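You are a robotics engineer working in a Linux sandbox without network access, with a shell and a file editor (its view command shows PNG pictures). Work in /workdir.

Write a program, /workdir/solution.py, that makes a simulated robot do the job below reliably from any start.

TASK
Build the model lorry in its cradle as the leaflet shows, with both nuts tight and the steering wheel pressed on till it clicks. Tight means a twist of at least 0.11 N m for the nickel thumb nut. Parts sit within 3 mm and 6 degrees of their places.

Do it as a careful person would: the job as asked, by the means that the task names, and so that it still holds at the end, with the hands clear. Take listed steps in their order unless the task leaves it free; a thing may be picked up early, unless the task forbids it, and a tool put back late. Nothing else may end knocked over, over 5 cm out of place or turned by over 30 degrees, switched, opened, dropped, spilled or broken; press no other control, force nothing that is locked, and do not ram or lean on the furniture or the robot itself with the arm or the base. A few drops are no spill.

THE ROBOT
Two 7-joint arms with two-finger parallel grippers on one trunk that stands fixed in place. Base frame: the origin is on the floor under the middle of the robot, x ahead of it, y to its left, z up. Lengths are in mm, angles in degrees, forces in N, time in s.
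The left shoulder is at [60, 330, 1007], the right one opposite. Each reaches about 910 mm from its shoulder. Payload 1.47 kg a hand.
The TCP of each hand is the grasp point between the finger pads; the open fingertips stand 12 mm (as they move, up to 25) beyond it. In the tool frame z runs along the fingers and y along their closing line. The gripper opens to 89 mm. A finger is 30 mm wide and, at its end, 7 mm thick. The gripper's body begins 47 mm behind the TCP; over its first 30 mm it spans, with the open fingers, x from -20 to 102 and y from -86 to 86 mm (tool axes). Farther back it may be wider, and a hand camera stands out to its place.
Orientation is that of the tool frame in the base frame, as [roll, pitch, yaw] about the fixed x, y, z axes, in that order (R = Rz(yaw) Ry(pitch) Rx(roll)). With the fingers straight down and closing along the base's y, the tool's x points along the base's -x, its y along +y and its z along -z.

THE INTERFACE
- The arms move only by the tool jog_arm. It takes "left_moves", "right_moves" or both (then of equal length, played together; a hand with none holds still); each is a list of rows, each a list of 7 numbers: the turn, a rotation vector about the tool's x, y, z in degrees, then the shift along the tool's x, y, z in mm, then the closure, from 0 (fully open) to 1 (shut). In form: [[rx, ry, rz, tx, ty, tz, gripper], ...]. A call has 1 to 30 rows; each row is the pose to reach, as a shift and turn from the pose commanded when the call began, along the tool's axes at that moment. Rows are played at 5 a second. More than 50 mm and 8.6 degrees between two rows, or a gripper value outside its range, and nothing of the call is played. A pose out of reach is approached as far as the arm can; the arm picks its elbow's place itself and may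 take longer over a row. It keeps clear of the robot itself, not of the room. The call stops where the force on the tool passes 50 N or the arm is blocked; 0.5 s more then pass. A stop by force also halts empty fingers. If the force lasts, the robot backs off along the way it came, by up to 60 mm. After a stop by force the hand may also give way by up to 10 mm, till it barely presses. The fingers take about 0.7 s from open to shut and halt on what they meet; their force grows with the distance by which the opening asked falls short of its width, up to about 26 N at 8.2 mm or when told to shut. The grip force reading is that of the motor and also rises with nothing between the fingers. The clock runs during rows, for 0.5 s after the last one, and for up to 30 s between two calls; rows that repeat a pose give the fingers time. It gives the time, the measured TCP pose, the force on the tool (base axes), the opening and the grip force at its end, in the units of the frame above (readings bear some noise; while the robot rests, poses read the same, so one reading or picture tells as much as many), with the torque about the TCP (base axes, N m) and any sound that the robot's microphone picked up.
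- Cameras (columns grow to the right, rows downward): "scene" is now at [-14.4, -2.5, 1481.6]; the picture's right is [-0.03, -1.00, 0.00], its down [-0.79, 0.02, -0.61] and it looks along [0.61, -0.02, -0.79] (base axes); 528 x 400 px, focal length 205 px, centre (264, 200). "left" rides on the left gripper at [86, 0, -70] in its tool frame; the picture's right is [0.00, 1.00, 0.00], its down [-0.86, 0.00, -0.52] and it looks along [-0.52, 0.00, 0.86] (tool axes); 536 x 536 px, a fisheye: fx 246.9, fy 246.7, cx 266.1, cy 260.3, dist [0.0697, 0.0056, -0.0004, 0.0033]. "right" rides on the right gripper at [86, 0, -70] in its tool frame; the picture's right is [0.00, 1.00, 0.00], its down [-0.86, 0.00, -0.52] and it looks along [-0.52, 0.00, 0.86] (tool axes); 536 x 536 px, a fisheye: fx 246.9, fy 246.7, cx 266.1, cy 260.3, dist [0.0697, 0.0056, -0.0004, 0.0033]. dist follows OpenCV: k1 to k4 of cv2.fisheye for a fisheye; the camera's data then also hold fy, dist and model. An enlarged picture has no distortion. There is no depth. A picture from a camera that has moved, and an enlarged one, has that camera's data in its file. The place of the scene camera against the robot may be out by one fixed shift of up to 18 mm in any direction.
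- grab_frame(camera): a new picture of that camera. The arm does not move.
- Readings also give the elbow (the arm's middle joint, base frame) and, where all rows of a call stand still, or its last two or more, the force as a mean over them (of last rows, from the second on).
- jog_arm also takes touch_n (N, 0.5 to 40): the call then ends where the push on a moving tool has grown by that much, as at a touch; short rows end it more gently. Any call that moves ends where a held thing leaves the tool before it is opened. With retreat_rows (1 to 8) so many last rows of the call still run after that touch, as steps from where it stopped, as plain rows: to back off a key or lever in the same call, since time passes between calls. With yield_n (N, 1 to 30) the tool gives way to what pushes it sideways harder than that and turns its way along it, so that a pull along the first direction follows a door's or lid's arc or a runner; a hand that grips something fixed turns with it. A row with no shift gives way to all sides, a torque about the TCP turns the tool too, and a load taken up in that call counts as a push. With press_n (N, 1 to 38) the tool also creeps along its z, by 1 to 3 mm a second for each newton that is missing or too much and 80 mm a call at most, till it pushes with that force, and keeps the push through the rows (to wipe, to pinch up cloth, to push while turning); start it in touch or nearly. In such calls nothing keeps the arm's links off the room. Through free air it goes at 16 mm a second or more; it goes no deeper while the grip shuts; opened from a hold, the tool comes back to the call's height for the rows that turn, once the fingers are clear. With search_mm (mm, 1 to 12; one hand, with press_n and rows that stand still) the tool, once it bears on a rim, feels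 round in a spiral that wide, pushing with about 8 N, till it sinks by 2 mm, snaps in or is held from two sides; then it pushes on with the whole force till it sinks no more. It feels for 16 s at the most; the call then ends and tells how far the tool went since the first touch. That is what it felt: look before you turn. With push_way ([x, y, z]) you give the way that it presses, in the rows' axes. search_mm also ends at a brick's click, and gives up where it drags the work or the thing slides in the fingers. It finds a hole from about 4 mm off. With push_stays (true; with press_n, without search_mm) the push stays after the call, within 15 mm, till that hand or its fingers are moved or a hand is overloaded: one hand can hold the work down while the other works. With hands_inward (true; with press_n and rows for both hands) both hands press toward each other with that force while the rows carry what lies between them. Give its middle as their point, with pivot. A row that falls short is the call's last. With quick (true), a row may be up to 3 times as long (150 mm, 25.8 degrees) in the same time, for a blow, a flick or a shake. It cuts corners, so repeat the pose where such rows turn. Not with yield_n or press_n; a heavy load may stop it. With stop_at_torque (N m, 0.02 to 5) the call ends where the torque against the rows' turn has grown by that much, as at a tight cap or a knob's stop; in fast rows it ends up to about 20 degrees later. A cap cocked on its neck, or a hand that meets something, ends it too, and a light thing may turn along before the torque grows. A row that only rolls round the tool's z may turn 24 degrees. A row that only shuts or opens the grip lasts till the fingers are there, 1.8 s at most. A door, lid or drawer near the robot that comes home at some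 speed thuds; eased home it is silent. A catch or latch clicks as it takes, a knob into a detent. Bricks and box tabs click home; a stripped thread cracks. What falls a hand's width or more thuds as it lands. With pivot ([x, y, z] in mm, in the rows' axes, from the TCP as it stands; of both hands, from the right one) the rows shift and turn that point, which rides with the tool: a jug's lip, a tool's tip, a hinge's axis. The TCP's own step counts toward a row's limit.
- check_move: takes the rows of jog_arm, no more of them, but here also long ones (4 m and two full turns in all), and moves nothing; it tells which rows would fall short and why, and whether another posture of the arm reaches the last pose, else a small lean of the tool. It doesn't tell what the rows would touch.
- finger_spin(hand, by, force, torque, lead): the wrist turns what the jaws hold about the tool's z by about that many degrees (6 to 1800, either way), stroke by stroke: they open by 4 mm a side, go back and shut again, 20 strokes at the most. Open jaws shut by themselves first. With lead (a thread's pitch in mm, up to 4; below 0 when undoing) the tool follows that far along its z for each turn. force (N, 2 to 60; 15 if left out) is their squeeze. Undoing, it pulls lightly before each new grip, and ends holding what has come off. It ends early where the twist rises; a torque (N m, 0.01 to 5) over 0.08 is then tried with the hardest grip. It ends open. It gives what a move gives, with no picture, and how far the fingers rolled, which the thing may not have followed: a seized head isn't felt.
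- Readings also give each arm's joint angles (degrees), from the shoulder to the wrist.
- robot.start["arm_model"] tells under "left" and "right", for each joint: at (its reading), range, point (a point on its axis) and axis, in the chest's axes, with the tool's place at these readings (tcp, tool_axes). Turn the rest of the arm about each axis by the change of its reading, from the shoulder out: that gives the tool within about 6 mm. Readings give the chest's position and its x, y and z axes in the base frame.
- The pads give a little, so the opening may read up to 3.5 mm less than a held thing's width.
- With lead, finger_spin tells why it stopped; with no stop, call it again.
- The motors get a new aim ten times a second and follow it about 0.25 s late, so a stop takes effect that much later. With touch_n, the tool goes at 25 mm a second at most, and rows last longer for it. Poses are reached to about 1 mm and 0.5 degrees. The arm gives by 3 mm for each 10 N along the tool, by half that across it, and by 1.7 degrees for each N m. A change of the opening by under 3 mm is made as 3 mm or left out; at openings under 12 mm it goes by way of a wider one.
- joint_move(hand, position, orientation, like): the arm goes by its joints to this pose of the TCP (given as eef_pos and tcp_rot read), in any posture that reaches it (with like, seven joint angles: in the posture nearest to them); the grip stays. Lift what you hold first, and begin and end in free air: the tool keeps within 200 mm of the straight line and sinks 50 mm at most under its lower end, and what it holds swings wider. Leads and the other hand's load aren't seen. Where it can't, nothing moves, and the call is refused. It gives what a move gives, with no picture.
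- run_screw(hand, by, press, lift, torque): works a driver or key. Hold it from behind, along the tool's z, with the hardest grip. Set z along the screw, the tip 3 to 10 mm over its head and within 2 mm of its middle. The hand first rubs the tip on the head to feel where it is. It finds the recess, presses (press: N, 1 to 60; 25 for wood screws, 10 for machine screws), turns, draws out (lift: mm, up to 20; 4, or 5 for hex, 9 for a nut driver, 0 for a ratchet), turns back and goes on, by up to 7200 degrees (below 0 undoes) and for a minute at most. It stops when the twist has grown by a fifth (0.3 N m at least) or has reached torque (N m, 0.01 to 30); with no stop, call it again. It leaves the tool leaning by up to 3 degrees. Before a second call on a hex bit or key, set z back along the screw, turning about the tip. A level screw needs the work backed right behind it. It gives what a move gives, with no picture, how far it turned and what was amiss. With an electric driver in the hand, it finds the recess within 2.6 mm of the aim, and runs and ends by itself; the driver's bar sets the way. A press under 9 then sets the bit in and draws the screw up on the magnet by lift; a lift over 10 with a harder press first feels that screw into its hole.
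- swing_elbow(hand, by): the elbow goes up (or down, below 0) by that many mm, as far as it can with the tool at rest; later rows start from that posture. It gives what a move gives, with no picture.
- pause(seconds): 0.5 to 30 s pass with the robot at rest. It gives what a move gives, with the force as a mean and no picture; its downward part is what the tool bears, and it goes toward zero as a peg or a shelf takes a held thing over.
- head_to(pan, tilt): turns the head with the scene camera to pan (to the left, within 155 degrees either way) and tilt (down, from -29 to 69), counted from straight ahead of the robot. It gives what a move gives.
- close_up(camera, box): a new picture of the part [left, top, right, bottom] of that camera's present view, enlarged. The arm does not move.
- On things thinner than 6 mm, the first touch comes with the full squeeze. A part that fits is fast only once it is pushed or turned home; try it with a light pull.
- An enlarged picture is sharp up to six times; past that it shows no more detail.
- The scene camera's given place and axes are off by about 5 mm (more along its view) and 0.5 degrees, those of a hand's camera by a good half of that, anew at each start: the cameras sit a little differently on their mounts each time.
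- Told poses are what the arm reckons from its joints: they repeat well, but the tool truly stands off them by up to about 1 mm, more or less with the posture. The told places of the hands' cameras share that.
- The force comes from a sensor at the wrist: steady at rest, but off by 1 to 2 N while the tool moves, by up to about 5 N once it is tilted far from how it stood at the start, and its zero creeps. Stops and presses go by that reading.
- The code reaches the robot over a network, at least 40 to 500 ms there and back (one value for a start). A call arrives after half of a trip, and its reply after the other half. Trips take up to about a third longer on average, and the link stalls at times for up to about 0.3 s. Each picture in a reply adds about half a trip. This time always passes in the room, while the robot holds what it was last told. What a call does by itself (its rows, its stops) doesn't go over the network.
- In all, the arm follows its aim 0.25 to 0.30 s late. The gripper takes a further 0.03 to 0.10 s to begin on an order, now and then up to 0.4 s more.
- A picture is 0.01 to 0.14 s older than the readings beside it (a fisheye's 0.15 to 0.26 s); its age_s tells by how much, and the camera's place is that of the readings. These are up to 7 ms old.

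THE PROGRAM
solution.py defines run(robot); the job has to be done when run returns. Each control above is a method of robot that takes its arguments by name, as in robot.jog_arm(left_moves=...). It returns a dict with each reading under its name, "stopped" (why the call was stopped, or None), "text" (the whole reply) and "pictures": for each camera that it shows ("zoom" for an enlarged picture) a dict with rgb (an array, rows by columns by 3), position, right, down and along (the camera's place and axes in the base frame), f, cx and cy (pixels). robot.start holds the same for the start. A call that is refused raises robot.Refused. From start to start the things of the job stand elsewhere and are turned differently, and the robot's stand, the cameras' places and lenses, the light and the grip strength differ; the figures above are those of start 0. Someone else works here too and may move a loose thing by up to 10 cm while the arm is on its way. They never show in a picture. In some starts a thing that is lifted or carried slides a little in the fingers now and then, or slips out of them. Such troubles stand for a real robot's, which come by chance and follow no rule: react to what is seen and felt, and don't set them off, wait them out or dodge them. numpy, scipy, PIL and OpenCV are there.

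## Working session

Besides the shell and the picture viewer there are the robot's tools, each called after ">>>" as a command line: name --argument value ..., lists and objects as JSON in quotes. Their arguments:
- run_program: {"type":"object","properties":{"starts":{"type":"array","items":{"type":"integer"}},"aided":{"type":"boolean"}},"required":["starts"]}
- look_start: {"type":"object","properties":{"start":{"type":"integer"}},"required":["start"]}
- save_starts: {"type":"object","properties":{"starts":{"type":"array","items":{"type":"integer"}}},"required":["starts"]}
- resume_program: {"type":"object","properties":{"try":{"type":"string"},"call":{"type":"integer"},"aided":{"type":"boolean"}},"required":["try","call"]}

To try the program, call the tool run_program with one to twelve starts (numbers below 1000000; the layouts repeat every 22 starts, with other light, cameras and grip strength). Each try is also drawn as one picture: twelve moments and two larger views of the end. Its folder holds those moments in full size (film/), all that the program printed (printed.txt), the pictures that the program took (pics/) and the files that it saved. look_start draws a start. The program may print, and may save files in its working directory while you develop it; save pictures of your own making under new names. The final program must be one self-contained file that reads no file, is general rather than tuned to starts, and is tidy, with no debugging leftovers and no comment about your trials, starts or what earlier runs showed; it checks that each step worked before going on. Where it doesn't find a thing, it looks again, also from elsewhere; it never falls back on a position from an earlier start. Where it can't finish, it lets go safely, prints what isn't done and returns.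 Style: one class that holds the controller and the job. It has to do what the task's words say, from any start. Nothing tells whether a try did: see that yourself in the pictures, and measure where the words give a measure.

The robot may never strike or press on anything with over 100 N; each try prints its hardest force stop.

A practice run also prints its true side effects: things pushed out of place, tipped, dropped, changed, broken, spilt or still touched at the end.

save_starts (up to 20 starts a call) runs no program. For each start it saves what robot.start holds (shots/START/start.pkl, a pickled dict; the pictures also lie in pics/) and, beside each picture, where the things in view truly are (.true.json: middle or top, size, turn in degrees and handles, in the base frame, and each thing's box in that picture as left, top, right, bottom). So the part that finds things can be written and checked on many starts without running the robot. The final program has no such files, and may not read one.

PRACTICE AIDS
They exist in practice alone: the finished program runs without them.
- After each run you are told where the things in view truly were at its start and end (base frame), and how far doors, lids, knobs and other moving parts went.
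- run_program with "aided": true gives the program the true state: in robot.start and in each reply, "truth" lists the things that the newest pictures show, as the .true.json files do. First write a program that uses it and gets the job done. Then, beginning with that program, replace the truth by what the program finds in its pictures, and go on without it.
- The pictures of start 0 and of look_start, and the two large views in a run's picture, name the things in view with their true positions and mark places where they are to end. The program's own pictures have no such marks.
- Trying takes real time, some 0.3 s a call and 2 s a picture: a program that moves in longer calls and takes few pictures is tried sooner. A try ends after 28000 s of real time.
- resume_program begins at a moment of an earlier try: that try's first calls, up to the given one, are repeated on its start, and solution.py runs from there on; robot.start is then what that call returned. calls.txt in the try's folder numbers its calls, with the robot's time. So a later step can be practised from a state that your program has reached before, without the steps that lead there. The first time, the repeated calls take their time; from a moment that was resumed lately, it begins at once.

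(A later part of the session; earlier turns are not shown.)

```bash
cd /workdir && cat src/1_geo.py src/2_parts.py
```

```text
import itertools
from types import SimpleNamespace

import cv2
import numpy as np
from scipy.optimize import least_squares
from scipy.spatial import ConvexHull, cKDTree
from scipy.spatial.transform import Rotation

AHEAD, LEFT, UP = np.eye(3)


# ---------------------------------------------------------------- poses and cameras

def wrap(angle, period=360.0):
    return (angle + period / 2) % period - period / 2


def pose(position=(0, 0, 0), turn=(0, 0, 0)):
    """A 4x4 pose from a position and a rotation vector in degrees."""
    T = np.eye(4)
    T[:3, :3] = Rotation.from_rotvec(turn, degrees=True).as_matrix()
    T[:3, 3] = position
    return T


def flat(x=0.0, y=0.0, z=0.0, yaw=0.0):
    return pose((x, y, z), (0, 0, yaw))


def inverse(T):
    return np.linalg.inv(T)


def moved(T, points):
    return np.asarray(points, float) @ T[:3, :3].T + T[:3, 3]


def yaw_of(T):
    return np.degrees(np.arctan2(T[1, 0], T[0, 0]))


def turn_of(T):
    return Rotation.from_matrix(T[:3, :3]).as_rotvec(degrees=True)


def nudged(T, step):
    """T shifted by step[:3] and turned about its own origin by step[3:], in its parent's axes."""
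    out = pose(turn=step[3:6]) @ T
    out[:3, 3] = T[:3, 3] + step[:3]
    return out


def project(view, points):
    """Pixels of points in a view (a picture with the 4x4 pose of its camera)."""
    x, y, z = moved(inverse(view.pose), points).T
    if view.dist is None:
        scale = 1 / np.maximum(z, 1e-3)
    else:
        radius = np.hypot(x, y) + 1e-9
        angle = np.arctan2(radius, z)
        scale = angle * np.polyval([*view.dist[::-1], 1], angle ** 2) / radius
    return np.stack([view.cx + view.fx * scale * x, view.cy + view.fy * scale * y], -1)


def on_level(view, pixels, z):
    """Where the rays through pixels of an undistorted view meet the level z."""
    u, v = np.atleast_2d(pixels).T
    rays = np.stack([(u - view.cx) / view.fx, (v - view.cy) / view.fy, np.ones_like(u)], -1) @ view.pose[:3, :3].T
    return view.pose[:3, 3] + rays * ((z - view.pose[2, 3]) / rays[:, 2])[:, None]


def seen_from(view, frame):
    """The same view with its camera given in another frame."""
    screens = [(shape, inverse(frame) @ T) for shape, T in view.screens]
    return SimpleNamespace(**{**vars(view), "pose": inverse(frame) @ view.pose, "screens": screens})


# ---------------------------------------------------------------- shapes

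def box(x0, x1, y0, y1, z0, z1):
    return np.array(list(itertools.product((x0, x1), (y0, y1), (z0, z1))), float)


def circle(x, y, z, radius, sides=24):
    angle = np.arange(sides) * 2 * np.pi / sides
    return np.stack([x + radius * np.cos(angle), y + radius * np.sin(angle), np.full(sides, float(z))], -1)


def oblong(x0, x1, y0, y1, z, corner=0.0):
    """A level rectangle, its corners cut off by the given length."""
    if not corner:
        return np.array([(x0, y0, z), (x1, y0, z), (x1, y1, z), (x0, y1, z)], float)
    c = corner
    outline = [(x0 + c, y0), (x1 - c, y0), (x1, y0 + c), (x1, y1 - c), (x1 - c, y1), (x0 + c, y1), (x0, y1 - c), (x0, y0 + c)]
    return np.array([(x, y, z) for x, y in outline], float)


def turned(x, y, *rings):
    """A round, upright solid through rings of (height, radius)."""
    return np.vstack([circle(x, y, z, radius) for z, radius in rings])


def axes(points, order):
    """Points that were drawn in the axes `order` (for instance 'xzy'), put into x, y, z."""
    return points[:, [order.index(name) for name in "xyz"]]


def mirrored(solids, *names):
    for name in names:
        solids = solids + [s * [-1 if axis == name else 1 for axis in "xyz"] for s in solids]
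    return solids


def planes_of(solid):
    equations = ConvexHull(solid).equations
    return equations[np.unique(equations.round(4), axis=0, return_index=True)[1]]


def skin_of(solid, faces, spacing=3.5):
    """Points of a lattice that lie just inside the surface of a convex solid."""
    ticks = [np.linspace(low, high, int((high - low) / spacing) + 2) for low, high in zip(solid.min(0), solid.max(0))]
    points = np.stack(np.meshgrid(*ticks), -1).reshape(-1, 3)
    height = (points @ faces[:, :3].T + faces[:, 3]).max(1)
    return points[(height < 0.05) & (height > -2)]


def make_shape(solids, marks=(), holes=(), spacing=1.0):
    """Sample the edges of convex solids, and of marks and holes given as (outline, face normal)."""
    lines, first = [], 0
    for solid in solids:
        hull = ConvexHull(solid)
        for face, neighbours in enumerate(hull.neighbors):
            for corner, other in enumerate(neighbours):
                a, b = hull.equations[face, :3], hull.equations[other, :3]
                if other > face and a @ b < 0.9999:
                    lines.append((*(np.delete(hull.simplices[face], corner) + first), a, b, 0.6 * (a @ b < 0.9)))
        first += len(solid)
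    for number, (outline, normal) in enumerate([*marks, *holes]):
        for i in range(len(outline)):
            j = (i + 1) % len(outline)
            inward = outline.mean(0) - (outline[i] + outline[j]) / 2
            if number < len(marks):
                lines.append((first + i, first + j, normal, normal, 1.0))
            else:
                lines.append((first + i, first + j, normal, inward / np.linalg.norm(inward), 0.3))
        first += len(outline)
    corners = np.vstack([*solids, *(outline for outline, _ in [*marks, *holes])])
    i, j, side_a, side_b, crease = (np.array(column) for column in zip(*lines))
    length = np.linalg.norm(corners[j] - corners[i], axis=1)
    count = np.ceil(length / spacing).astype(int)
    line = np.repeat(np.arange(len(lines)), count)
    share = np.concatenate([(np.arange(n) + 0.5) / n for n in count])[:, None]
    points = corners[i[line]] * (1 - share) + corners[j[line]] * share
    planes = [planes_of(solid) for solid in solids]
    keep = np.ones(len(points), bool)
    for near, far in ((side_a, side_b), (side_b, side_a)):
        across = near[line] - far[line] * (near[line] * far[line]).sum(1, keepdims=True)
        beyond = points + 0.2 * across / (np.linalg.norm(across, axis=1, keepdims=True) + 1e-9) - 0.05 * far[line]
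        for faces in planes:
            keep &= ~((beyond @ faces[:, :3].T + faces[:, 3] < 0).all(1) & (i[line] < sum(map(len, solids))))
    line = line[keep]
    return SimpleNamespace(
        solids=solids, planes=planes, corners=np.vstack(solids), points=points[keep],
        along=(corners[j] - corners[i])[line] / length[line, None], side_a=side_a[line], side_b=side_b[line],
        crease=crease[line], span=(length / count / spacing)[line],
        cloud=np.vstack([points[keep], *map(skin_of, solids, planes)]))


def merged(members):
    """One shape from several, given as (shape, pose)."""
    solids = [moved(T, solid) for shape, T in members for solid in shape.solids]
    whole = SimpleNamespace(solids=solids, corners=np.vstack(solids),
                            planes=[faces @ inverse(T) for shape, T in members for faces in shape.planes],
                            points=np.vstack([moved(T, shape.points) for shape, T in members]))
    for name in ("along", "side_a", "side_b"):
        setattr(whole, name, np.vstack([getattr(shape, name) @ T[:3, :3].T for shape, T in members]))
    for name in ("crease", "span"):
        setattr(whole, name, np.concatenate([getattr(shape, name) for shape, _ in members]))
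    return whole


def hidden(points, eye, screens):
    """Which points are hidden from the eye by the screens, given as (shape, pose)."""
    out = np.zeros(len(points), bool)
    for shape, T in screens:
        local, origin = moved(inverse(T), points), moved(inverse(T), eye)
        rays = origin - local
        rays /= np.linalg.norm(rays, axis=1, keepdims=True)
        for solid, faces in zip(shape.solids, shape.planes):
            middle = solid.mean(0)
            near = np.flatnonzero(~out & (np.linalg.norm(np.cross(middle - local, rays), axis=1)
                                          < np.linalg.norm(solid - middle, axis=1).max()))
            height = local[near] @ faces[:, :3].T + faces[:, 3] + 0.05
            slope = rays[near] @ faces[:, :3].T
            reach = -height / np.where(np.abs(slope) < 1e-9, 1e-9, slope)
            enter = np.where(slope <= -1e-9, reach, 0).max(1, initial=0.3)
            out[near] = enter < np.where(slope > -1e-9, reach, 1e9).min(1, initial=1e9)
    return out


# ---------------------------------------------------------------- fitting shapes to pictures

def visible_edges(shape, T, view, screens=(), most=900):
    """The edge samples of a shape that a view shows: points, pixels, normals (pixels per mm), weights."""
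    eye = view.pose[:3, 3]
    towards = moved(inverse(T), eye) - shape.points
    front_a, front_b = (shape.side_a * towards).sum(1) > 0, (shape.side_b * towards).sum(1) > 0
    weight = np.where(front_a != front_b, 1.0, front_a * shape.crease) * shape.span
    index = np.flatnonzero(weight > 0)
    points = moved(T, shape.points[index])
    pixels = project(view, points)
    inside = ((pixels > 3) & (pixels < np.array(view.rgb.shape[1::-1]) - 4)).all(1)
    index, points, pixels = index[inside], points[inside], pixels[inside]
    keep = np.flatnonzero(~hidden(points, eye, [(shape, T), *screens, *view.screens]))
    keep = keep[np.linspace(0, len(keep) - 1, min(len(keep), most)).astype(int)]
    index, points, pixels = index[keep], points[keep], pixels[keep]
    across = np.cross(shape.along[index] @ T[:3, :3].T, points - eye)
    length = np.linalg.norm(across, axis=1) + 1e-9
    across /= length[:, None]
    tangent = project(view, points + 0.01 * shape.along[index] @ T[:3, :3].T) - pixels
    tangent /= np.linalg.norm(tangent, axis=1, keepdims=True) + 1e-12
    normal = tangent[:, ::-1] * [1, -1]
    normal *= ((project(view, points + 0.01 * across) - pixels) * normal).sum(1, keepdims=True) * 100
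    weight = weight[index] * length / np.linalg.norm(points - eye, axis=1)
    return SimpleNamespace(points=points, pixels=pixels, across=across, normal=normal, weight=weight, index=index)


def edge_strength(view, edges, offsets):
    """Colour contrast (0 to 1) across each edge sample at the given offsets in mm."""
    if not len(edges.points):
        return np.zeros((0, len(offsets)), np.float32)
    pitch = (offsets[1] - offsets[0]) * np.median(np.linalg.norm(edges.normal, axis=1))
    blur = max(0.8, 0.7 * pitch)
    image = cv2.GaussianBlur(view.rgb.astype(np.float32), (0, 0), blur)
    unit = edges.normal / (np.linalg.norm(edges.normal, axis=1, keepdims=True) + 1e-9)
    spots = edges.pixels[:, None] + offsets[:, None] * edges.normal[:, None]

    def sample(shift):
        maps = [(spots + (shift * unit + side * unit[:, ::-1] * [1, -1])[:, None]).astype(np.float32)
                for side in (-2 * blur, 0, 2 * blur)]
        return sum(cv2.remap(image, m, None, cv2.INTER_LINEAR, borderMode=cv2.BORDER_REPLICATE) for m in maps) / 3

    ahead, behind = sample(blur), sample(-blur)
    step, level = ahead - behind, (ahead + behind) / 2 + 12
    brightness = level.mean(2, keepdims=True)
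    shade = step.mean(2, keepdims=True) / brightness
    tint = (step - shade * level) / brightness
    contrast = shade[..., 0] ** 2 + 3 * (tint ** 2).sum(2)
    return np.sqrt(contrast)


def edge_rows(shape, T, views, screens, offsets, most=900):
    """Contrast profiles of all visible samples, their weights and how they move with the pose."""
    found = [visible_edges(shape, T, view, screens, most) for view in views]
    contrast = np.vstack([edge_strength(view, edges, offsets) for view, edges in zip(views, found)])
    across = np.vstack([edges.across for edges in found])
    lever = np.vstack([edges.points for edges in found]) - T[:3, 3]
    slopes = np.hstack([across, np.radians(np.cross(lever, across))])
    return contrast, np.concatenate([edges.weight for edges in found]), slopes, found


def saturated(contrast):
    return contrast ** 2 / (contrast ** 2 + 0.1 ** 2)


def search(shape, T, views, reach, screens=(), pitch=0.5):
    """The best pose on a grid round T; reach gives the half range of each of the six freedoms."""
    radius = np.linalg.norm(shape.corners - shape.corners.mean(0), axis=1).max()
    unit = np.repeat([1.0, np.radians(radius)], 3)
    counts = np.round(np.asarray(reach) * unit / pitch).astype(int)
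    grid = np.array(list(itertools.product(*(range(-n, n + 1) for n in counts)))) * pitch / unit
    half = int(np.linalg.norm(counts[:3]) + counts[3:].sum()) + 3
    contrast, weight, slopes, _ = edge_rows(shape, T, views, screens, np.arange(-half, half + 1) * pitch, 400)
    if len(weight) < 8:
        return T, 0.0
    gain = saturated(contrast)
    gain = (gain - 0.7 * cv2.blur(gain, (7, 1))) * weight[:, None] / weight.sum()
    rows = (np.arange(len(weight)) * gain.shape[1])[:, None]
    scores = np.concatenate([
        gain.ravel()[rows + np.clip(np.rint(slopes @ part.T / pitch).astype(int) + half, 0, 2 * half)].sum(0)
        for part in np.array_split(grid, len(grid) // 2000 + 1)])
    return nudged(T, grid[scores.argmax()]), scores.max()


def peaks_of(contrast, offsets):
    """Sub-sample places of the profiles' maxima and their worth (0 where there is no maximum)."""
    left, middle, right = contrast[:, :-2], contrast[:, 1:-1], contrast[:, 2:]
    top = (middle > left) & (middle >= right)
    shift = np.where(top, (left - right) / np.minimum(2 * (left - 2 * middle + right), -1e-9), 0)
    return offsets[1:-1] + shift * (offsets[1] - offsets[0]), top * saturated(middle)


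def nearest_peaks(places, worth, expected, width):
    merit = worth * np.exp(-0.5 * ((places - expected[:, None]) / width) ** 2)
    best = merit.argmax(1)
    rows = np.arange(len(best))
    return places[rows, best], merit[rows, best]


def refine(shape, T, views, freedom, screens=(), grain=0.12):
    """Settle T on the picture's edges; freedom is how far each of the six may be off. Gives pose and score."""
    freedom, offsets = np.asarray(freedom, float), np.arange(-16, 17) * grain
    total, score = np.zeros(6), 0.0
    for widths in ((6, 5, 4, 3), (3, 2.5, 2, 2, 2)):
        contrast, weight, slopes, _ = edge_rows(shape, T, views, screens, offsets)
        if len(weight) < 8:
            return T, 0.0
        places, worth = peaks_of(contrast, offsets)
        step = np.zeros(6)
        for width in np.repeat(widths, 2):
            target, merit = nearest_peaks(places, worth, slopes @ step, width * grain)
            trust = weight * merit / (6 * grain) ** 2
            stiff = 1 / (freedom + 1e-6) ** 2
            step = np.linalg.solve(slopes.T * trust @ slopes + np.diag(stiff), slopes.T @ (trust * target) - stiff * total)
        T, total, score = nudged(T, step), total + step, np.average(merit, weights=weight)
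    return T, score


def apparent_gap(shape, one, other, view):
    """How far apart, in mm, the edges of a shape appear in a view at two poses."""
    edges = visible_edges(shape, one, view)
    shifts = ((moved(other @ inverse(one), edges.points) - edges.points) * edges.across).sum(1)
    return np.sqrt((edges.weight * shifts ** 2).sum() / (edges.weight.sum() + 1e-9))


# ---------------------------------------------------------------- the kit
# Each thing has its origin in the middle of its underside; x points to the lorry's front.

AXLES = (68, -26, -69)
STUDS = (-22, -74)
PITCH = 12.7
THREAD = 0.8


def pin(x, y, z, height, radius=2.0):
    return turned(x, y, (z, radius), (z + height - 2.2, radius), (z + height, radius - 1))


def side_holes(places, half_width):
    return [(axes(circle(x, z, side * half_width, 2, 12), "xzy"), side * LEFT) for x, z in places for side in (-1, 1)]


def gabled(length, width, eaves, ridge_width, ridge):
    return [np.vstack([box(-length, length, -width, width, 0, eaves),
                       oblong(-length, length, -ridge_width, ridge_width, ridge)])]


def cradle_shape():
    base = np.vstack([oblong(-108, 108, -52, 52, 0, 2.5), oblong(-108, 108, -52, 52, 7.5, 2.5),
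                      oblong(-105.6, 105.6, -49.6, 49.6, 10, 1.6)])
    chocks = mirrored([np.vstack([oblong(11, 20, 25, 44, 10), oblong(15, 20, 25, 44, 16)])], "x", "y")
    solids = [base, *mirrored([box(108, 123, -9, 9, 0, 4)], "x"), *(s + x * AHEAD for s in chocks for x in AXLES)]
    return make_shape(solids, marks=[(oblong(0, 44, 37, 49, 10), UP)], spacing=1.5)


def holder_shape():
    blocks = [box(-16, 16, y - 4.6, y + 4.6, 4, 11.7) for y in (-54, -18, 18, 54)]
    return make_shape([box(-54.2, 54.2, -71.8, 71.8, 0, 4), *blocks], spacing=1.5)


def wheel_set_shape():
    wheel = [turned(0, 0, (26, 16.5), (28.3, 18.85), (34.7, 18.85), (37, 16.5)), turned(0, 0, (23, 4), (26, 4))]
    solids = [*mirrored(wheel, "z"), turned(0, 0, (-23, 2), (23, 2))]
    return make_shape([axes(solid, "xzy") + 19 * UP for solid in solids])


def chassis_shape():
    solids = [box(-101, 101, -22, 22, 9, 23), turned(38, 0, (23, 3.5), (45, 3.5)), pin(38, 0, 45, 9),
              *(pin(x, 0, 23, 19, 2.5) for x in STUDS), pin(60, 0, 23, 9), pin(80, 0, 23, 9),
              *mirrored([pin(19, 9, 23, 9), pin(95, 10, 23, 9)], "y")]
    holes = [(circle(PITCH * i, PITCH * j, 23, 2, 12), UP)
             for i in range(-7, 8) for j in (-1, 0, 1) if j or i not in (-6, -2, 3, 5, 6)]
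    return make_shape(solids, holes=holes + side_holes([(PITCH * i, 15.3) for i in range(-7, 8)], 22))


def bed_shape():
    post = [box(47.7, 55, 21.7, 29, 10, 26)]
    for inset in (0, 5):
        post += [box(43.1, 47.7, 28.5 - inset, 28.8 - inset, 10, 26), box(54.5 - inset, 54.8 - inset, 17.1, 21.7, 10, 26)]
    holes = [(circle(PITCH * i, PITCH * j, 10, 2, 12), UP) for i in range(-3, 4) for j in (-1, 1)]
    holes += [(circle(x, 0, 10, 2.7, 12), UP) for x in (-26, 26)]
    return make_shape([box(-55, 55, -29, 29, 8.5, 10), *mirrored(post, "x", "y")], holes=holes)


def nut_shape():
    holes = [(circle(0, 0, 10, 2.85, 16), UP), (circle(0, 0, 0, 2.85, 16), -UP)]
    return make_shape([turned(0, 0, (0, 9.7), (10, 9.7))], holes=holes, spacing=0.5)


def board_shape(length, columns):
    plate = axes(np.vstack([oblong(-length, length, 0, 28, y, 1) for y in (-0.9, 0.9)]), "xzy")
    places = [(PITCH * i, 14 + PITCH * j) for i in range(-columns, columns + 1) for j in (-0.5, 0.5)]
    return make_shape([plate], holes=side_holes(places, 0.9), spacing=0.7)


def seat_shape():
    cushion = np.vstack([oblong(-6, 6, -16, 16, z, 2) for z in (0, 12.7)])
    back = np.vstack([oblong(-6, -2, -16, 16, 12.7, 1), oblong(-6, -2, -16, 16, 26, 1), oblong(-5, -3, -15, 15, 27)])
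    holes = [(circle(0, y, z, 2.3, 16), normal) for y in (-9, 9) for z, normal in ((12.7, UP), (0, -UP))]
    return make_shape([cushion, back], holes=holes, spacing=0.6)


def bonnet_shape():
    slits = [(axes(oblong(x - 0.63, x + 0.63, 7.8, 19.9, 16 * side), "xzy"), side * LEFT)
             for x in range(-12, 13, 4) for side in (-1, 1)]
    return make_shape(gabled(19, 16, 23.7, 8, 31), marks=slits, spacing=0.8)


def radiator_shape():
    slits = [(axes(oblong(y - 0.83, y + 0.83, 3.9, 25.9, 5 * side), "yzx"), side * AHEAD)
             for y in np.arange(-13.5, 14, 3) for side in (-1, 1)]
    return make_shape([*gabled(5, 18, 27.9, 9, 35), turned(0, 0, (35, 2.6), (38.2, 2.6))], marks=slits, spacing=0.8)


def steering_wheel_shape():
    solids = [turned(0, 0, (6.7, 9.5), (8.1, 9.5), (9, 8.75)), turned(0, 0, (0, 4.2), (6.7, 4.2))]
    return make_shape(solids, holes=[(circle(0, 0, 9, 7.4), UP), (circle(0, 0, 9, 2.5, 16), UP)], spacing=0.5)


def cab_shape():
    side = [box(-20, 20, 22.7, 24, 0, 32.2), box(-20, 20, 22.7, 24, 53, 58), *mirrored([box(15, 20, 22.7, 24, 32.2, 53)], "x")]
    end = [box(18.7, 20, -22.7, 22.7, 6, 39), box(18.7, 20, -22.7, 22.7, 53, 58), *mirrored([box(18.7, 20, 18, 22.7, 39, 53)], "y")]
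    return make_shape(mirrored(side, "y") + mirrored(end, "x"), holes=side_holes([(PITCH * i, 16.3) for i in (-1, 0, 1)], 24))


def roof_shape():
    lid = np.vstack([*(oblong(-22, 22, -26, 26, z, 2.1) for z in (7.85, 12.15)),
                     *(oblong(-20.2, 20.2, -24.2, 24.2, z, 0.8) for z in (6, 14))])
    plug = np.vstack([box(-18.3, 18.3, -22.3, 22.3, 3, 6), oblong(-16.5, 16.5, -20.5, 20.5, 0)])
    return make_shape([lid, plug], spacing=0.8)


def turns(axis, angles, height=0.0):
    """Poses that turn a thing about an axis through the point at that height over its origin."""
    return np.array([flat(z=height) @ pose(turn=angle * axis) @ flat(z=-height) for angle in angles])


def combined(first, second):
    return (first[:, None] @ second).reshape(-1, 4, 4)


def make_kind(name, shape, colour, count=1, alike=(0,), widths=()):
    """alike: the turns about z that leave it as it was; widths: (yaw of the closing line, width) of its holds."""
    return SimpleNamespace(name=name, shape=shape, colour=colour, count=count, alike=turns(UP, alike),
                           period=360 / len(alike), widths=widths, holds=None, size=np.linalg.norm(np.ptp(shape.corners, axis=0)),
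                           middle=np.array([0, 0, np.mean([shape.solids[0][:, 2].min(), shape.solids[0][:, 2].max()])]))


HALF_TURN, ANY_TURN = (0, 180), range(0, 360, 15)
CRADLE = make_kind("cradle", cradle_shape(), "wood")
HOLDER = make_kind("board holder", holder_shape(), "wood", alike=HALF_TURN)
WHEEL_SET = make_kind("wheel set", wheel_set_shape(), "black", 3, HALF_TURN, [(0, 4)])
CHASSIS = make_kind("chassis", chassis_shape(), "purple", widths=[(90, 44)])
BED = make_kind("load bed", bed_shape(), "cream", 1, HALF_TURN, [(90, 58)])
NUT = make_kind("nut", nut_shape(), "nickel", 2, ANY_TURN, [(90, 19.4)])
END_BOARD = make_kind("end board", board_shape(20.7, 1), "purple", 2, HALF_TURN, [(90, 1.8), (0, 41.4)])
SIDE_BOARD = make_kind("side board", board_shape(46.6, 3), "purple", 2, HALF_TURN, [(90, 1.8)])
SEAT = make_kind("seat", seat_shape(), "red", widths=[(90, 32), (0, 12)])
BONNET = make_kind("bonnet", bonnet_shape(), "teal", 1, HALF_TURN, [(90, 32), (0, 38)])
RADIATOR = make_kind("radiator", radiator_shape(), "brass", 1, HALF_TURN, [(90, 36), (0, 10)])
STEERING_WHEEL = make_kind("steering wheel", steering_wheel_shape(), "black", 1, ANY_TURN, [(90, 19)])
CAB = make_kind("cab", cab_shape(), "cream", 1, HALF_TURN, [(90, 48), (0, 40)])
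ROOF = make_kind("roof", roof_shape(), "teal", 1, HALF_TURN, [(90, 52), (0, 44)])
WHEEL_SET.alike = combined(WHEEL_SET.alike, turns(LEFT, (0, -15, 15, -30, 30), 19))
LOOSE = (HOLDER, WHEEL_SET, CHASSIS, BED, NUT, SEAT, BONNET, RADIATOR, STEERING_WHEEL, CAB, ROOF)
BOARDS = (END_BOARD, SIDE_BOARD)
BOARDS_IN_HOLDER = ((SIDE_BOARD, -54), (SIDE_BOARD, -18), (END_BOARD, 18), (END_BOARD, 54))


def make_step(kind, guides, seats, entry, rest=0.0):
    """seats: its places in the first guide's frame; entry, rest: how far above them it engages, and stands till fastened."""
    return SimpleNamespace(kind=kind, guides=guides, seats=seats, entry=entry, rest=rest)


FRONT = (CHASSIS, SEAT, BONNET, RADIATOR, STEERING_WHEEL)
LEAFLET = (
    make_step(WHEEL_SET, (CRADLE,), [flat(x, 0, 10) for x in AXLES], 7),
    make_step(CHASSIS, (CRADLE, WHEEL_SET), [flat(0, 0, 22)], 10),
    make_step(BED, FRONT, [flat(-48, 0, 23)], 19),
    make_step(NUT, (BED,), [flat(x, 0, 10) for x in (-26, 26)], 10, rest=5.3),
    make_step(END_BOARD, (BED,), [flat(x, 0, 10, 90) for x in (-52.15, 52.15)], 16),
    make_step(SIDE_BOARD, (BED,), [flat(0, y, 10) for y in (-26.2, 26.2)], 16),
    make_step(SEAT, FRONT, [flat(19, 0, 23)], 9),
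    make_step(BONNET, FRONT, [flat(70, 0, 23)], 9),
    make_step(RADIATOR, FRONT, [flat(95, 0, 23)], 31),
    make_step(STEERING_WHEEL, FRONT, [flat(38, 0, 45)], 9, rest=2),
    make_step(CAB, FRONT, [flat(29.9, 0, 17)], 31),
    make_step(ROOF, (CAB,), [flat(0, 0, 52)], 6),
)
RANK = {step.kind.name: number for number, step in enumerate(LEAFLET)}
```

```bash
cd /workdir && cat src/3_see.py src/4_plan.py
```

```text
# ---------------------------------------------------------------- finding things in pictures

def lattice(xs, ys, z):
    return np.stack([*np.meshgrid(xs, ys), np.full((len(ys), len(xs)), float(z))], -1)


def sampled(view, image, points):
    """The values of an image that belongs to a view, at a 2-D array of points; 0 outside the picture."""
    pixels = project(view, points.reshape(-1, 3)).reshape(*points.shape[:2], 2)
    return cv2.remap(image, pixels.astype(np.float32), None, cv2.INTER_LINEAR)


def oblong_mask(half_length, half_width, yaw, size):
    x, y = moved(flat(yaw=-yaw), lattice(*[np.arange(-size, size + 1)] * 2, 0))[..., :2].transpose(2, 0, 1)
    return (np.clip(half_length - abs(x) + 0.5, 0, 1) * np.clip(half_width - abs(y) + 0.5, 0, 1)).astype(np.float32)


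def spot_cradle(views, below):
    """The likeliest pose of a wooden oblong of the cradle's size on a green top, some way under a height."""
    xs, ys, best, found = np.arange(100, 1000, 5), np.arange(-800, 800, 5), 0, None
    evidence = []
    for view in views:
        hue, saturation, value = cv2.split(cv2.cvtColor(view.rgb, cv2.COLOR_RGB2HSV))
        wood = (hue > 8) & (hue < 26) & (saturation > 70) & (value > 90)
        green = (hue > 45) & (hue < 90) & (saturation > 35) & (value > 40)
        evidence.append(wood.astype(np.float32) - green)
    for z in below - np.arange(150, 480, 15):
        plan = sum(sampled(view, image, lattice(xs, ys, z)) for view, image in zip(views, evidence))
        for yaw in range(0, 180, 6):
            inside = oblong_mask(108 / 5, 52 / 5, yaw, 28)
            ring = oblong_mask(120 / 5, 64 / 5, yaw, 28) - inside
            _, score, _, (i, j) = cv2.minMaxLoc(cv2.filter2D(plan, -1, inside / inside.sum() - ring / ring.sum()))
            if score > best:
                best, found = score, flat(xs[i], ys[j], z - 10, yaw)
    return found


# Bounds of (red / green, blue / green, brightness), as logarithms of their ratios to the table top's.
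COLOURS = {
    "black": ((0.10, 0.03, -3.0), (0.35, 0.25, -0.25)),
    "purple": ((0.26, 0.22, -3.0), (0.70, 0.80, 3.0)),
    "red": ((0.45, -0.10, -3.0), (2.50, 0.25, 3.0)),
    "wood": ((0.30, -0.60, -3.0), (0.70, 0.05, 3.0)),
    "brass": ((0.10, -0.90, -3.0), (0.50, -0.16, 3.0)),
    "cream": ((0.13, -0.17, -0.8), (0.33, 0.22, 3.0)),
    "teal": ((-1.0, 0.07, -3.0), (0.04, 0.26, 3.0)),
    "nickel": ((0.12, 0.07, -0.2), (0.32, 0.27, 3.0)),
}


def disc(diameter):
    return cv2.getStructuringElement(cv2.MORPH_ELLIPSE, (int(diameter) | 1,) * 2)


def tints_of(view):
    """Each pixel's colour against the table top's, and the mask of the bare top."""
    hue, saturation, value = cv2.split(cv2.cvtColor(view.rgb, cv2.COLOR_RGB2HSV))
    green = (hue > 50) & (hue < 82) & (saturation > 30) & (value > 40)
    logs = np.log(cv2.blur(view.rgb.astype(np.float32), (3, 3)) + 15)
    red, middle, blue = cv2.split(logs - np.median(logs[green] if green.any() else logs[0], axis=0))
    tints = cv2.merge([red - middle, blue - middle, (red + middle + blue) / 3])
    greyness = np.clip(0.77 * tints[..., 0] + 0.64 * tints[..., 1], -0.06, 0.07)
    return tints, np.hypot(tints[..., 0] - 0.77 * greyness, tints[..., 1] - 0.64 * greyness) < 0.06


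def silhouette(view, shape, T, corner=(0, 0), size=None):
    """The mask of a shape in a view, or in a window of it."""
    mask = np.zeros(view.rgb.shape[:2] if size is None else size, np.uint8)
    for solid in shape.solids:
        pixels = np.rint((project(view, moved(T, solid)) - corner) * 8).astype(np.int32)
        cv2.fillConvexPoly(mask, cv2.convexHull(pixels), 1, shift=3)
    return mask


def outline_match(view, evidence, shape, T, reach):
    """How well the shape's silhouette fits the evidence, and its pose, shifted by up to `reach` mm to fit best."""
    middle = moved(T, shape.corners.mean(0))
    scale = view.fx / ((middle - view.pose[:3, 3]) @ view.pose[:3, 2])
    pixels, margin, slack = project(view, moved(T, shape.corners)), int(4 * scale) + 1, int(reach * scale)
    corner = pixels.min(0).astype(int) - margin
    size = pixels.max(0).astype(int) + margin - corner + 2
    inside = silhouette(view, shape, T, corner, size[::-1])
    ring = cv2.dilate(inside, disc(2 * margin)) - inside
    template = inside / max(inside.sum(), 1) - ring / max(ring.sum(), 1)
    window = cv2.warpAffine(evidence, np.c_[np.eye(2), slack - corner], tuple(size + 2 * slack), borderValue=0.25)
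    _, score, _, place = cv2.minMaxLoc(cv2.matchTemplate(window, template.astype(np.float32), cv2.TM_CCORR))
    return score, flat(*(on_level(view, project(view, [middle]) + place - slack, middle[2])[0] - middle)) @ T


def make_thing(kind, T, score=1.0):
    return SimpleNamespace(kind=kind, pose=T, score=score, seat=None, done=False, home=None)


def sightings(view, kinds, level):
    """All that looks like one of the kinds standing on the table: things with a pose and a score."""
    tints, bare = tints_of(view)
    scale = view.fx / (view.pose[2, 3] - level)
    small = cv2.resize(cv2.medianBlur((~bare).astype(np.uint8), 5), None, fx=0.25, fy=0.25, interpolation=cv2.INTER_NEAREST)
    bulky = cv2.resize(cv2.morphologyEx(small, cv2.MORPH_OPEN, disc(150 * scale / 4)), bare.shape[::-1])
    found = []
    for kind in kinds:
        colour = cv2.inRange(tints, *COLOURS[kind.colour]) // 255
        evidence = (0.5 * colour + 0.5 * ~bare).astype(np.float32)
        seeds = cv2.morphologyEx(cv2.medianBlur(colour, 3) * (1 - bulky), cv2.MORPH_CLOSE, disc(4 * scale))
        _, _, stats, centres = cv2.connectedComponentsWithStats(seeds)
        extent = np.ptp(kind.shape.corners, axis=0)
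        radius = np.hypot(*extent[:2]) / 2
        for area, centre in zip(stats[1:, cv2.CC_STAT_AREA] / scale ** 2, centres[1:]):
            if not 0.05 * extent[0] * extent[1] < area < 40 * radius ** 2:
                continue
            x, y, _ = on_level(view, centre, level + extent[2] / 2)[0]
            yaws = np.arange(0, kind.period, np.clip(300 / radius, 6, 15))
            matches = sorted((outline_match(view, evidence, kind.shape, flat(x, y, level, yaw), radius + 4) for yaw in yaws),
                             key=lambda match: -match[0])
            others = [m for m in matches if abs(wrap(yaw_of(m[1]) - yaw_of(matches[0][1]), kind.period)) > 60]
            for match, T in matches[:1] + others[:1]:
                if match > max(0.35, 0.8 * matches[0][0]):
                    _, T = outline_match(view, evidence, kind.shape, T, 6)
                    T, _ = search(kind.shape, T, [view], (3, 3, 0, 0, 0, 8 * (kind.period > 90)), pitch=0.8)
                    T, score = refine(kind.shape, T, [view], (2, 2, 0, 0, 0, 4), grain=0.4)
                    match, _ = outline_match(view, evidence, kind.shape, T, 0)
                    found.append(make_thing(kind, T, match * (score + 0.3)))
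    return found


def overlap(one, other):
    """The share of the smaller one's footprint that two things have in common."""
    hulls = [cv2.convexHull(moved(thing.pose, thing.kind.shape.corners)[:, :2].astype(np.float32)) for thing in (one, other)]
    return cv2.intersectConvexConvex(*hulls)[0] / min(map(cv2.contourArea, hulls))


def lay_of_the_table(views, things, middle, cell=8):
    """Points that bound whatever stands on the table besides the things, and points well inside its free top."""
    xs, ys = (np.arange(-700, 701, cell) + middle[i] for i in (0, 1))
    bare = [cv2.morphologyEx(tints_of(view)[1].astype(np.uint8), cv2.MORPH_OPEN, disc(7)) for view in views]
    known = [np.max([silhouette(view, thing.kind.shape, thing.pose) for thing in things], axis=0) for view in views]
    explained = [a | cv2.dilate(b, disc(11 if view.dist is None else 5)) for a, b, view in zip(bare, known, views)]

    def shown(masks, z):
        points = lattice(xs, ys, z)
        return np.max([sampled(view, 255 * mask, points) > 250 for view, mask in zip(views, masks)], axis=0).astype(np.uint8)

    _, labels = cv2.connectedComponents(cv2.morphologyEx(shown(bare, middle[2]), cv2.MORPH_OPEN, disc(3)))
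    main = np.argwhere(labels == np.bincount(labels[labels > 0]).argmax())[:, ::-1].astype(np.float32)
    table = cv2.fillConvexPoly(np.zeros(labels.shape, np.uint8), np.rint(cv2.boxPoints(cv2.minAreaRect(main))).astype(np.int32), 1)
    standing = cv2.morphologyEx(cv2.erode(table, disc(5)) * (1 - shown(explained, middle[2])), cv2.MORPH_OPEN, disc(3))
    free = lattice(xs, ys, middle[2])[cv2.erode(table * (1 - standing), disc(11)) > 0]
    points = []
    for z in middle[2] + np.arange(cell, 330, cell):
        above = standing * (1 - shown(explained, z))
        points.append(lattice(xs, ys, z)[standing > cv2.erode(above, disc(3))])
        standing = above
    return np.vstack(points), free


# ---------------------------------------------------------------- hands and holds

HANDS = ("left", "right")
FULL_OPENING = 89.0
CAMERA_MOUNT = pose((86.3, 0, -70.2), (0, -31.13, 0)) @ flat(yaw=90)


def tool_pose(position, yaw, lean=0.0, side=0.0):
    """The tool pointing down with its camera side towards yaw; lean swings the fingertips that way."""
    T = flat(*position)
    T[:3, :3] = Rotation.from_euler("xyz", (180 + side, -lean, yaw), degrees=True).as_matrix()
    return T


def angles_of(tool):
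    roll, pitch, yaw = Rotation.from_matrix(tool[:3, :3]).as_euler("xyz", degrees=True)
    return np.array([yaw, -pitch, wrap(roll - 180)])


def heading(vector):
    return np.degrees(np.arctan2(vector[..., 1], vector[..., 0]))


def gap_between(one, other):
    """The distance and the angle between two poses."""
    return np.linalg.norm(one[:3, 3] - other[:3, 3]), np.linalg.norm(turn_of(one @ inverse(other)))


def between(start, end, step=45.0, turn=7.5):
    """Poses along the straight way from start to end, no farther apart than step and turn."""
    shift, spin = end[:3, 3] - start[:3, 3], turn_of(end @ inverse(start))
    count = int(max(np.linalg.norm(shift) / step, np.linalg.norm(spin) / turn)) + 1
    return [nudged(start, np.r_[shift, spin] * i / count) for i in range(1, count + 1)]


def stretch_of(shoulder, tools):
    """How far the wrist is from the shoulder for tool poses; the straight arm gives 649."""
    offset = tools[..., :3, 3] - 247 * tools[..., :3, 2] - shoulder
    along = (offset * tools[..., :3, 2]).sum(-1)
    return np.hypot(along, np.sqrt((offset ** 2).sum(-1) - along ** 2) - 76)


def strain_of(shoulder, tools):
    """How awkward tool poses are for an arm; infinite where it cannot take them and lift from them."""
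    stretch = np.maximum(stretch_of(shoulder, tools), stretch_of(shoulder - 45 * UP, tools))
    wrist = tools[..., :3, 3] - 247 * tools[..., :3, 2] - shoulder
    near = np.minimum(*(np.linalg.norm(v[..., :2], axis=-1) for v in (wrist, tools[..., :3, 3] - shoulder)))
    roll = abs(wrap(heading(tools[..., :3, 0]) - heading(wrist)))
    tilt = np.degrees(np.arccos(np.clip(-tools[..., 2, 2], -1, 1)))
    strain = tilt / 12 + (np.maximum(stretch - 600, 0) + np.maximum(roll - 115, 0) + np.maximum(280 - near, 0) / 2) / 25
    return np.where((stretch < 642) & (near > 210) & (roll < 160) & (tilt < 76), strain, np.inf)


def tip_of(opening):
    """How far the fingertips stand beyond the TCP."""
    return np.interp(opening, (0, 8, 22, 36, 49, 62, 75, 89), (24.5, 25.4, 25.4, 24.7, 23.3, 21, 17.4, 12))


def opening_for(width):
    return max(width + 8, 13)


def hand_boxes(inner, outer):
    """Boxes (x0, x1, y0, y1, z0, z1) round the hand's half on +y, for jaws between two openings. Fingers first."""
    tip = tip_of(inner)
    fingers = [(-15, 15, inner / 2, outer / 2 + thick, tip_of(outer) - high, tip - low)
               for low, high, thick in ((0, 17, 7), (17, 39, 11.5), (39, 50, 16), (50, 60, 30))]
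    return np.array([*fingers, (-22, 22, 0, 68 + 0.23 * outer, -115, tip - 60), (-24, 108, 0, 28, -120, -44),
                     (-46, 46, 0, 55, -170, -70), (-55, 55, 0, 55, -310, -170)])


def hand_screen(opening):
    """The parts of the hand that can hide things from its camera."""
    solids = mirrored([box(*bounds) for bounds in hand_boxes(opening + 0.4, opening + 0.4)[:4]], "y")
    solids += [box(-16, 16, -80, 80, -70, tip_of(opening) - 60), box(-38, 38, -50, 50, -120, -47)]
    return SimpleNamespace(solids=solids, planes=[planes_of(solid) for solid in solids])


def gaps_to(tools, boxes, points):
    """The distances of points from the hand's boxes; either the tool poses or the points may be many."""
    local = np.einsum("...i,...ij->...j", points - tools[..., :3, 3], tools[..., :3, :3])[..., None, :]
    local[..., 1] = abs(local[..., 1])
    gaps = np.maximum(np.maximum(boxes[:, ::2] - local, local - boxes[:, 1::2]), 0)
    return np.sqrt(np.einsum("...i,...i", gaps, gaps).min(-1))


def nearest_to(tool, boxes, cloud):
    """The distance from the hand's boxes to the nearest of the points, up to 20, and that point."""
    local = (cloud - tool[:3, 3]) @ tool[:3, :3]
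    local[:, 1] = abs(local[:, 1])
    near = cloud[((local > boxes[:, ::2].min(0) - 20) & (local < boxes[:, 1::2].max(0) + 20)).all(1)]
    gaps = gaps_to(tool, boxes, near)
    return (min(gaps.min(), 20), near[gaps.argmin()]) if len(near) else (20, None)


def clearance(tool, boxes, cloud):
    return nearest_to(tool, boxes, cloud)[0]


def lowest_of(tools, boxes):
    """The height of the boxes' lowest corner for tool poses."""
    corners = np.vstack([box(x0, x1, -y1, y1, z0, z1) for x0, x1, _, y1, z0, z1 in boxes])
    return (tools[..., 2, :3] @ corners.T).min(-1) + tools[..., 2, 3]


def thinned(cloud, middle):
    """Fewer points, the more so the farther they are from the middle; the highest of each cell stays."""
    cloud = cloud[np.argsort(-cloud[:, 2])]
    cell = 2.0 ** np.searchsorted((45, 70, 130), np.linalg.norm(cloud[:, :2] - middle[:2], axis=1))
    keys = np.floor(cloud / cell[:, None] / (1.3, 1.3, 3)) @ (1, 4096, 4096 ** 2) + cell * 4096 ** 3
    return cloud[np.unique(keys, return_index=True)[1]]


def holds_of(kind, yaw, width):
    """Tool poses in the thing's frame that pinch it across a width, and how poor a hold each of them is."""
    cloud, across = kind.shape.cloud, flat(yaw=yaw)[:3, 0]
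    face = cloud[abs(cloud @ across - width / 2) < 0.35]
    face = face[np.unique(np.round(face / 2), axis=0, return_index=True)[1]]
    poses, costs = [], []
    for camera_side, lean in itertools.product((yaw - 90, yaw + 90), range(-180, 180, 10)):
        T = tool_pose((0, 0, 0), camera_side, lean)
        spots, middle = face @ T[:3, [0, 2]], kind.middle @ T[:3, [0, 2]]
        tips = lattice(middle[0] + np.arange(-30, 31, 2), np.arange(spots[:, 1].min() + 2, spots[:, 1].max() + 7), 0)
        tips = tips.reshape(-1, 3)[:, :2]
        depth, aside = tips[:, 1:] - spots[:, 1], tips[:, :1] - spots[:, 0]
        inset = np.minimum(np.minimum(depth, 35 - depth), 15 - abs(aside))
        good = inset.max(1) > 2
        tips, inset = tips[good], inset[good]
        share = (inset > 0) / (inset > 0).sum(1, keepdims=True)
        centre = share @ spots
        spread = np.sqrt(np.maximum(share @ (spots ** 2).sum(1) - (centre ** 2).sum(1), 0))
        lever = abs((centre - middle) @ (flat(yaw=camera_side)[:3, 0] @ T[:3, [0, 2]]))
        costs.append(0.6 * np.maximum(7 - inset.max(1), 0) + lever / 12 + 6 / (1 + spread)
                     + abs(tips[:, 0] - centre[:, 0]) / 15 + np.maximum(tips[:, 1] - centre[:, 1] - 10, 0) / 30)
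        poses.append(np.repeat([T], len(tips), axis=0))
        poses[-1][:, :3, 3] = (tips - (0, tip_of(width))) @ T[:3, [0, 2]].T
    poses, costs = np.concatenate(poses), np.concatenate(costs)
    return poses[costs < costs.min() + 5], costs[costs < costs.min() + 5]


def cheapest(costs, sides, limit):
    """The hold whose cost, with the strain and crowding on each side, is least and under the limit.

    A side is (tool poses by hold and choice, strains, room so far, boxes, cloud). Each point found to be
    in the way of one candidate is tried on all the others. Gives the cost, the hold and its choices.
    """
    while True:
        burdens = [np.where(room > 1.4, strains + np.maximum(6 / np.maximum(room, 1) - 0.5, 0), np.inf)
                   for _, strains, room, _, _ in sides]
        totals = costs + sum(burden.min(1) for burden in burdens)
        hold = totals.argmin()
        if totals[hold] >= limit:
            return None
        choices, settled = [burden[hold].argmin() for burden in burdens], True
        for (tools, _, room, boxes, cloud), choice, burden in zip(sides, choices, burdens):
            gap, point = nearest_to(tools[hold, choice], boxes, cloud)
            if gap < 0.97 * min(room[hold, choice], 12):
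                alive = (totals - burden.min(1).clip(max=1e6))[:, None] + burden < limit
                room[alive] = np.minimum(room[alive], gaps_to(tools[alive], boxes, point))
                settled = False
        if settled:
            return totals[hold], hold, choices
```

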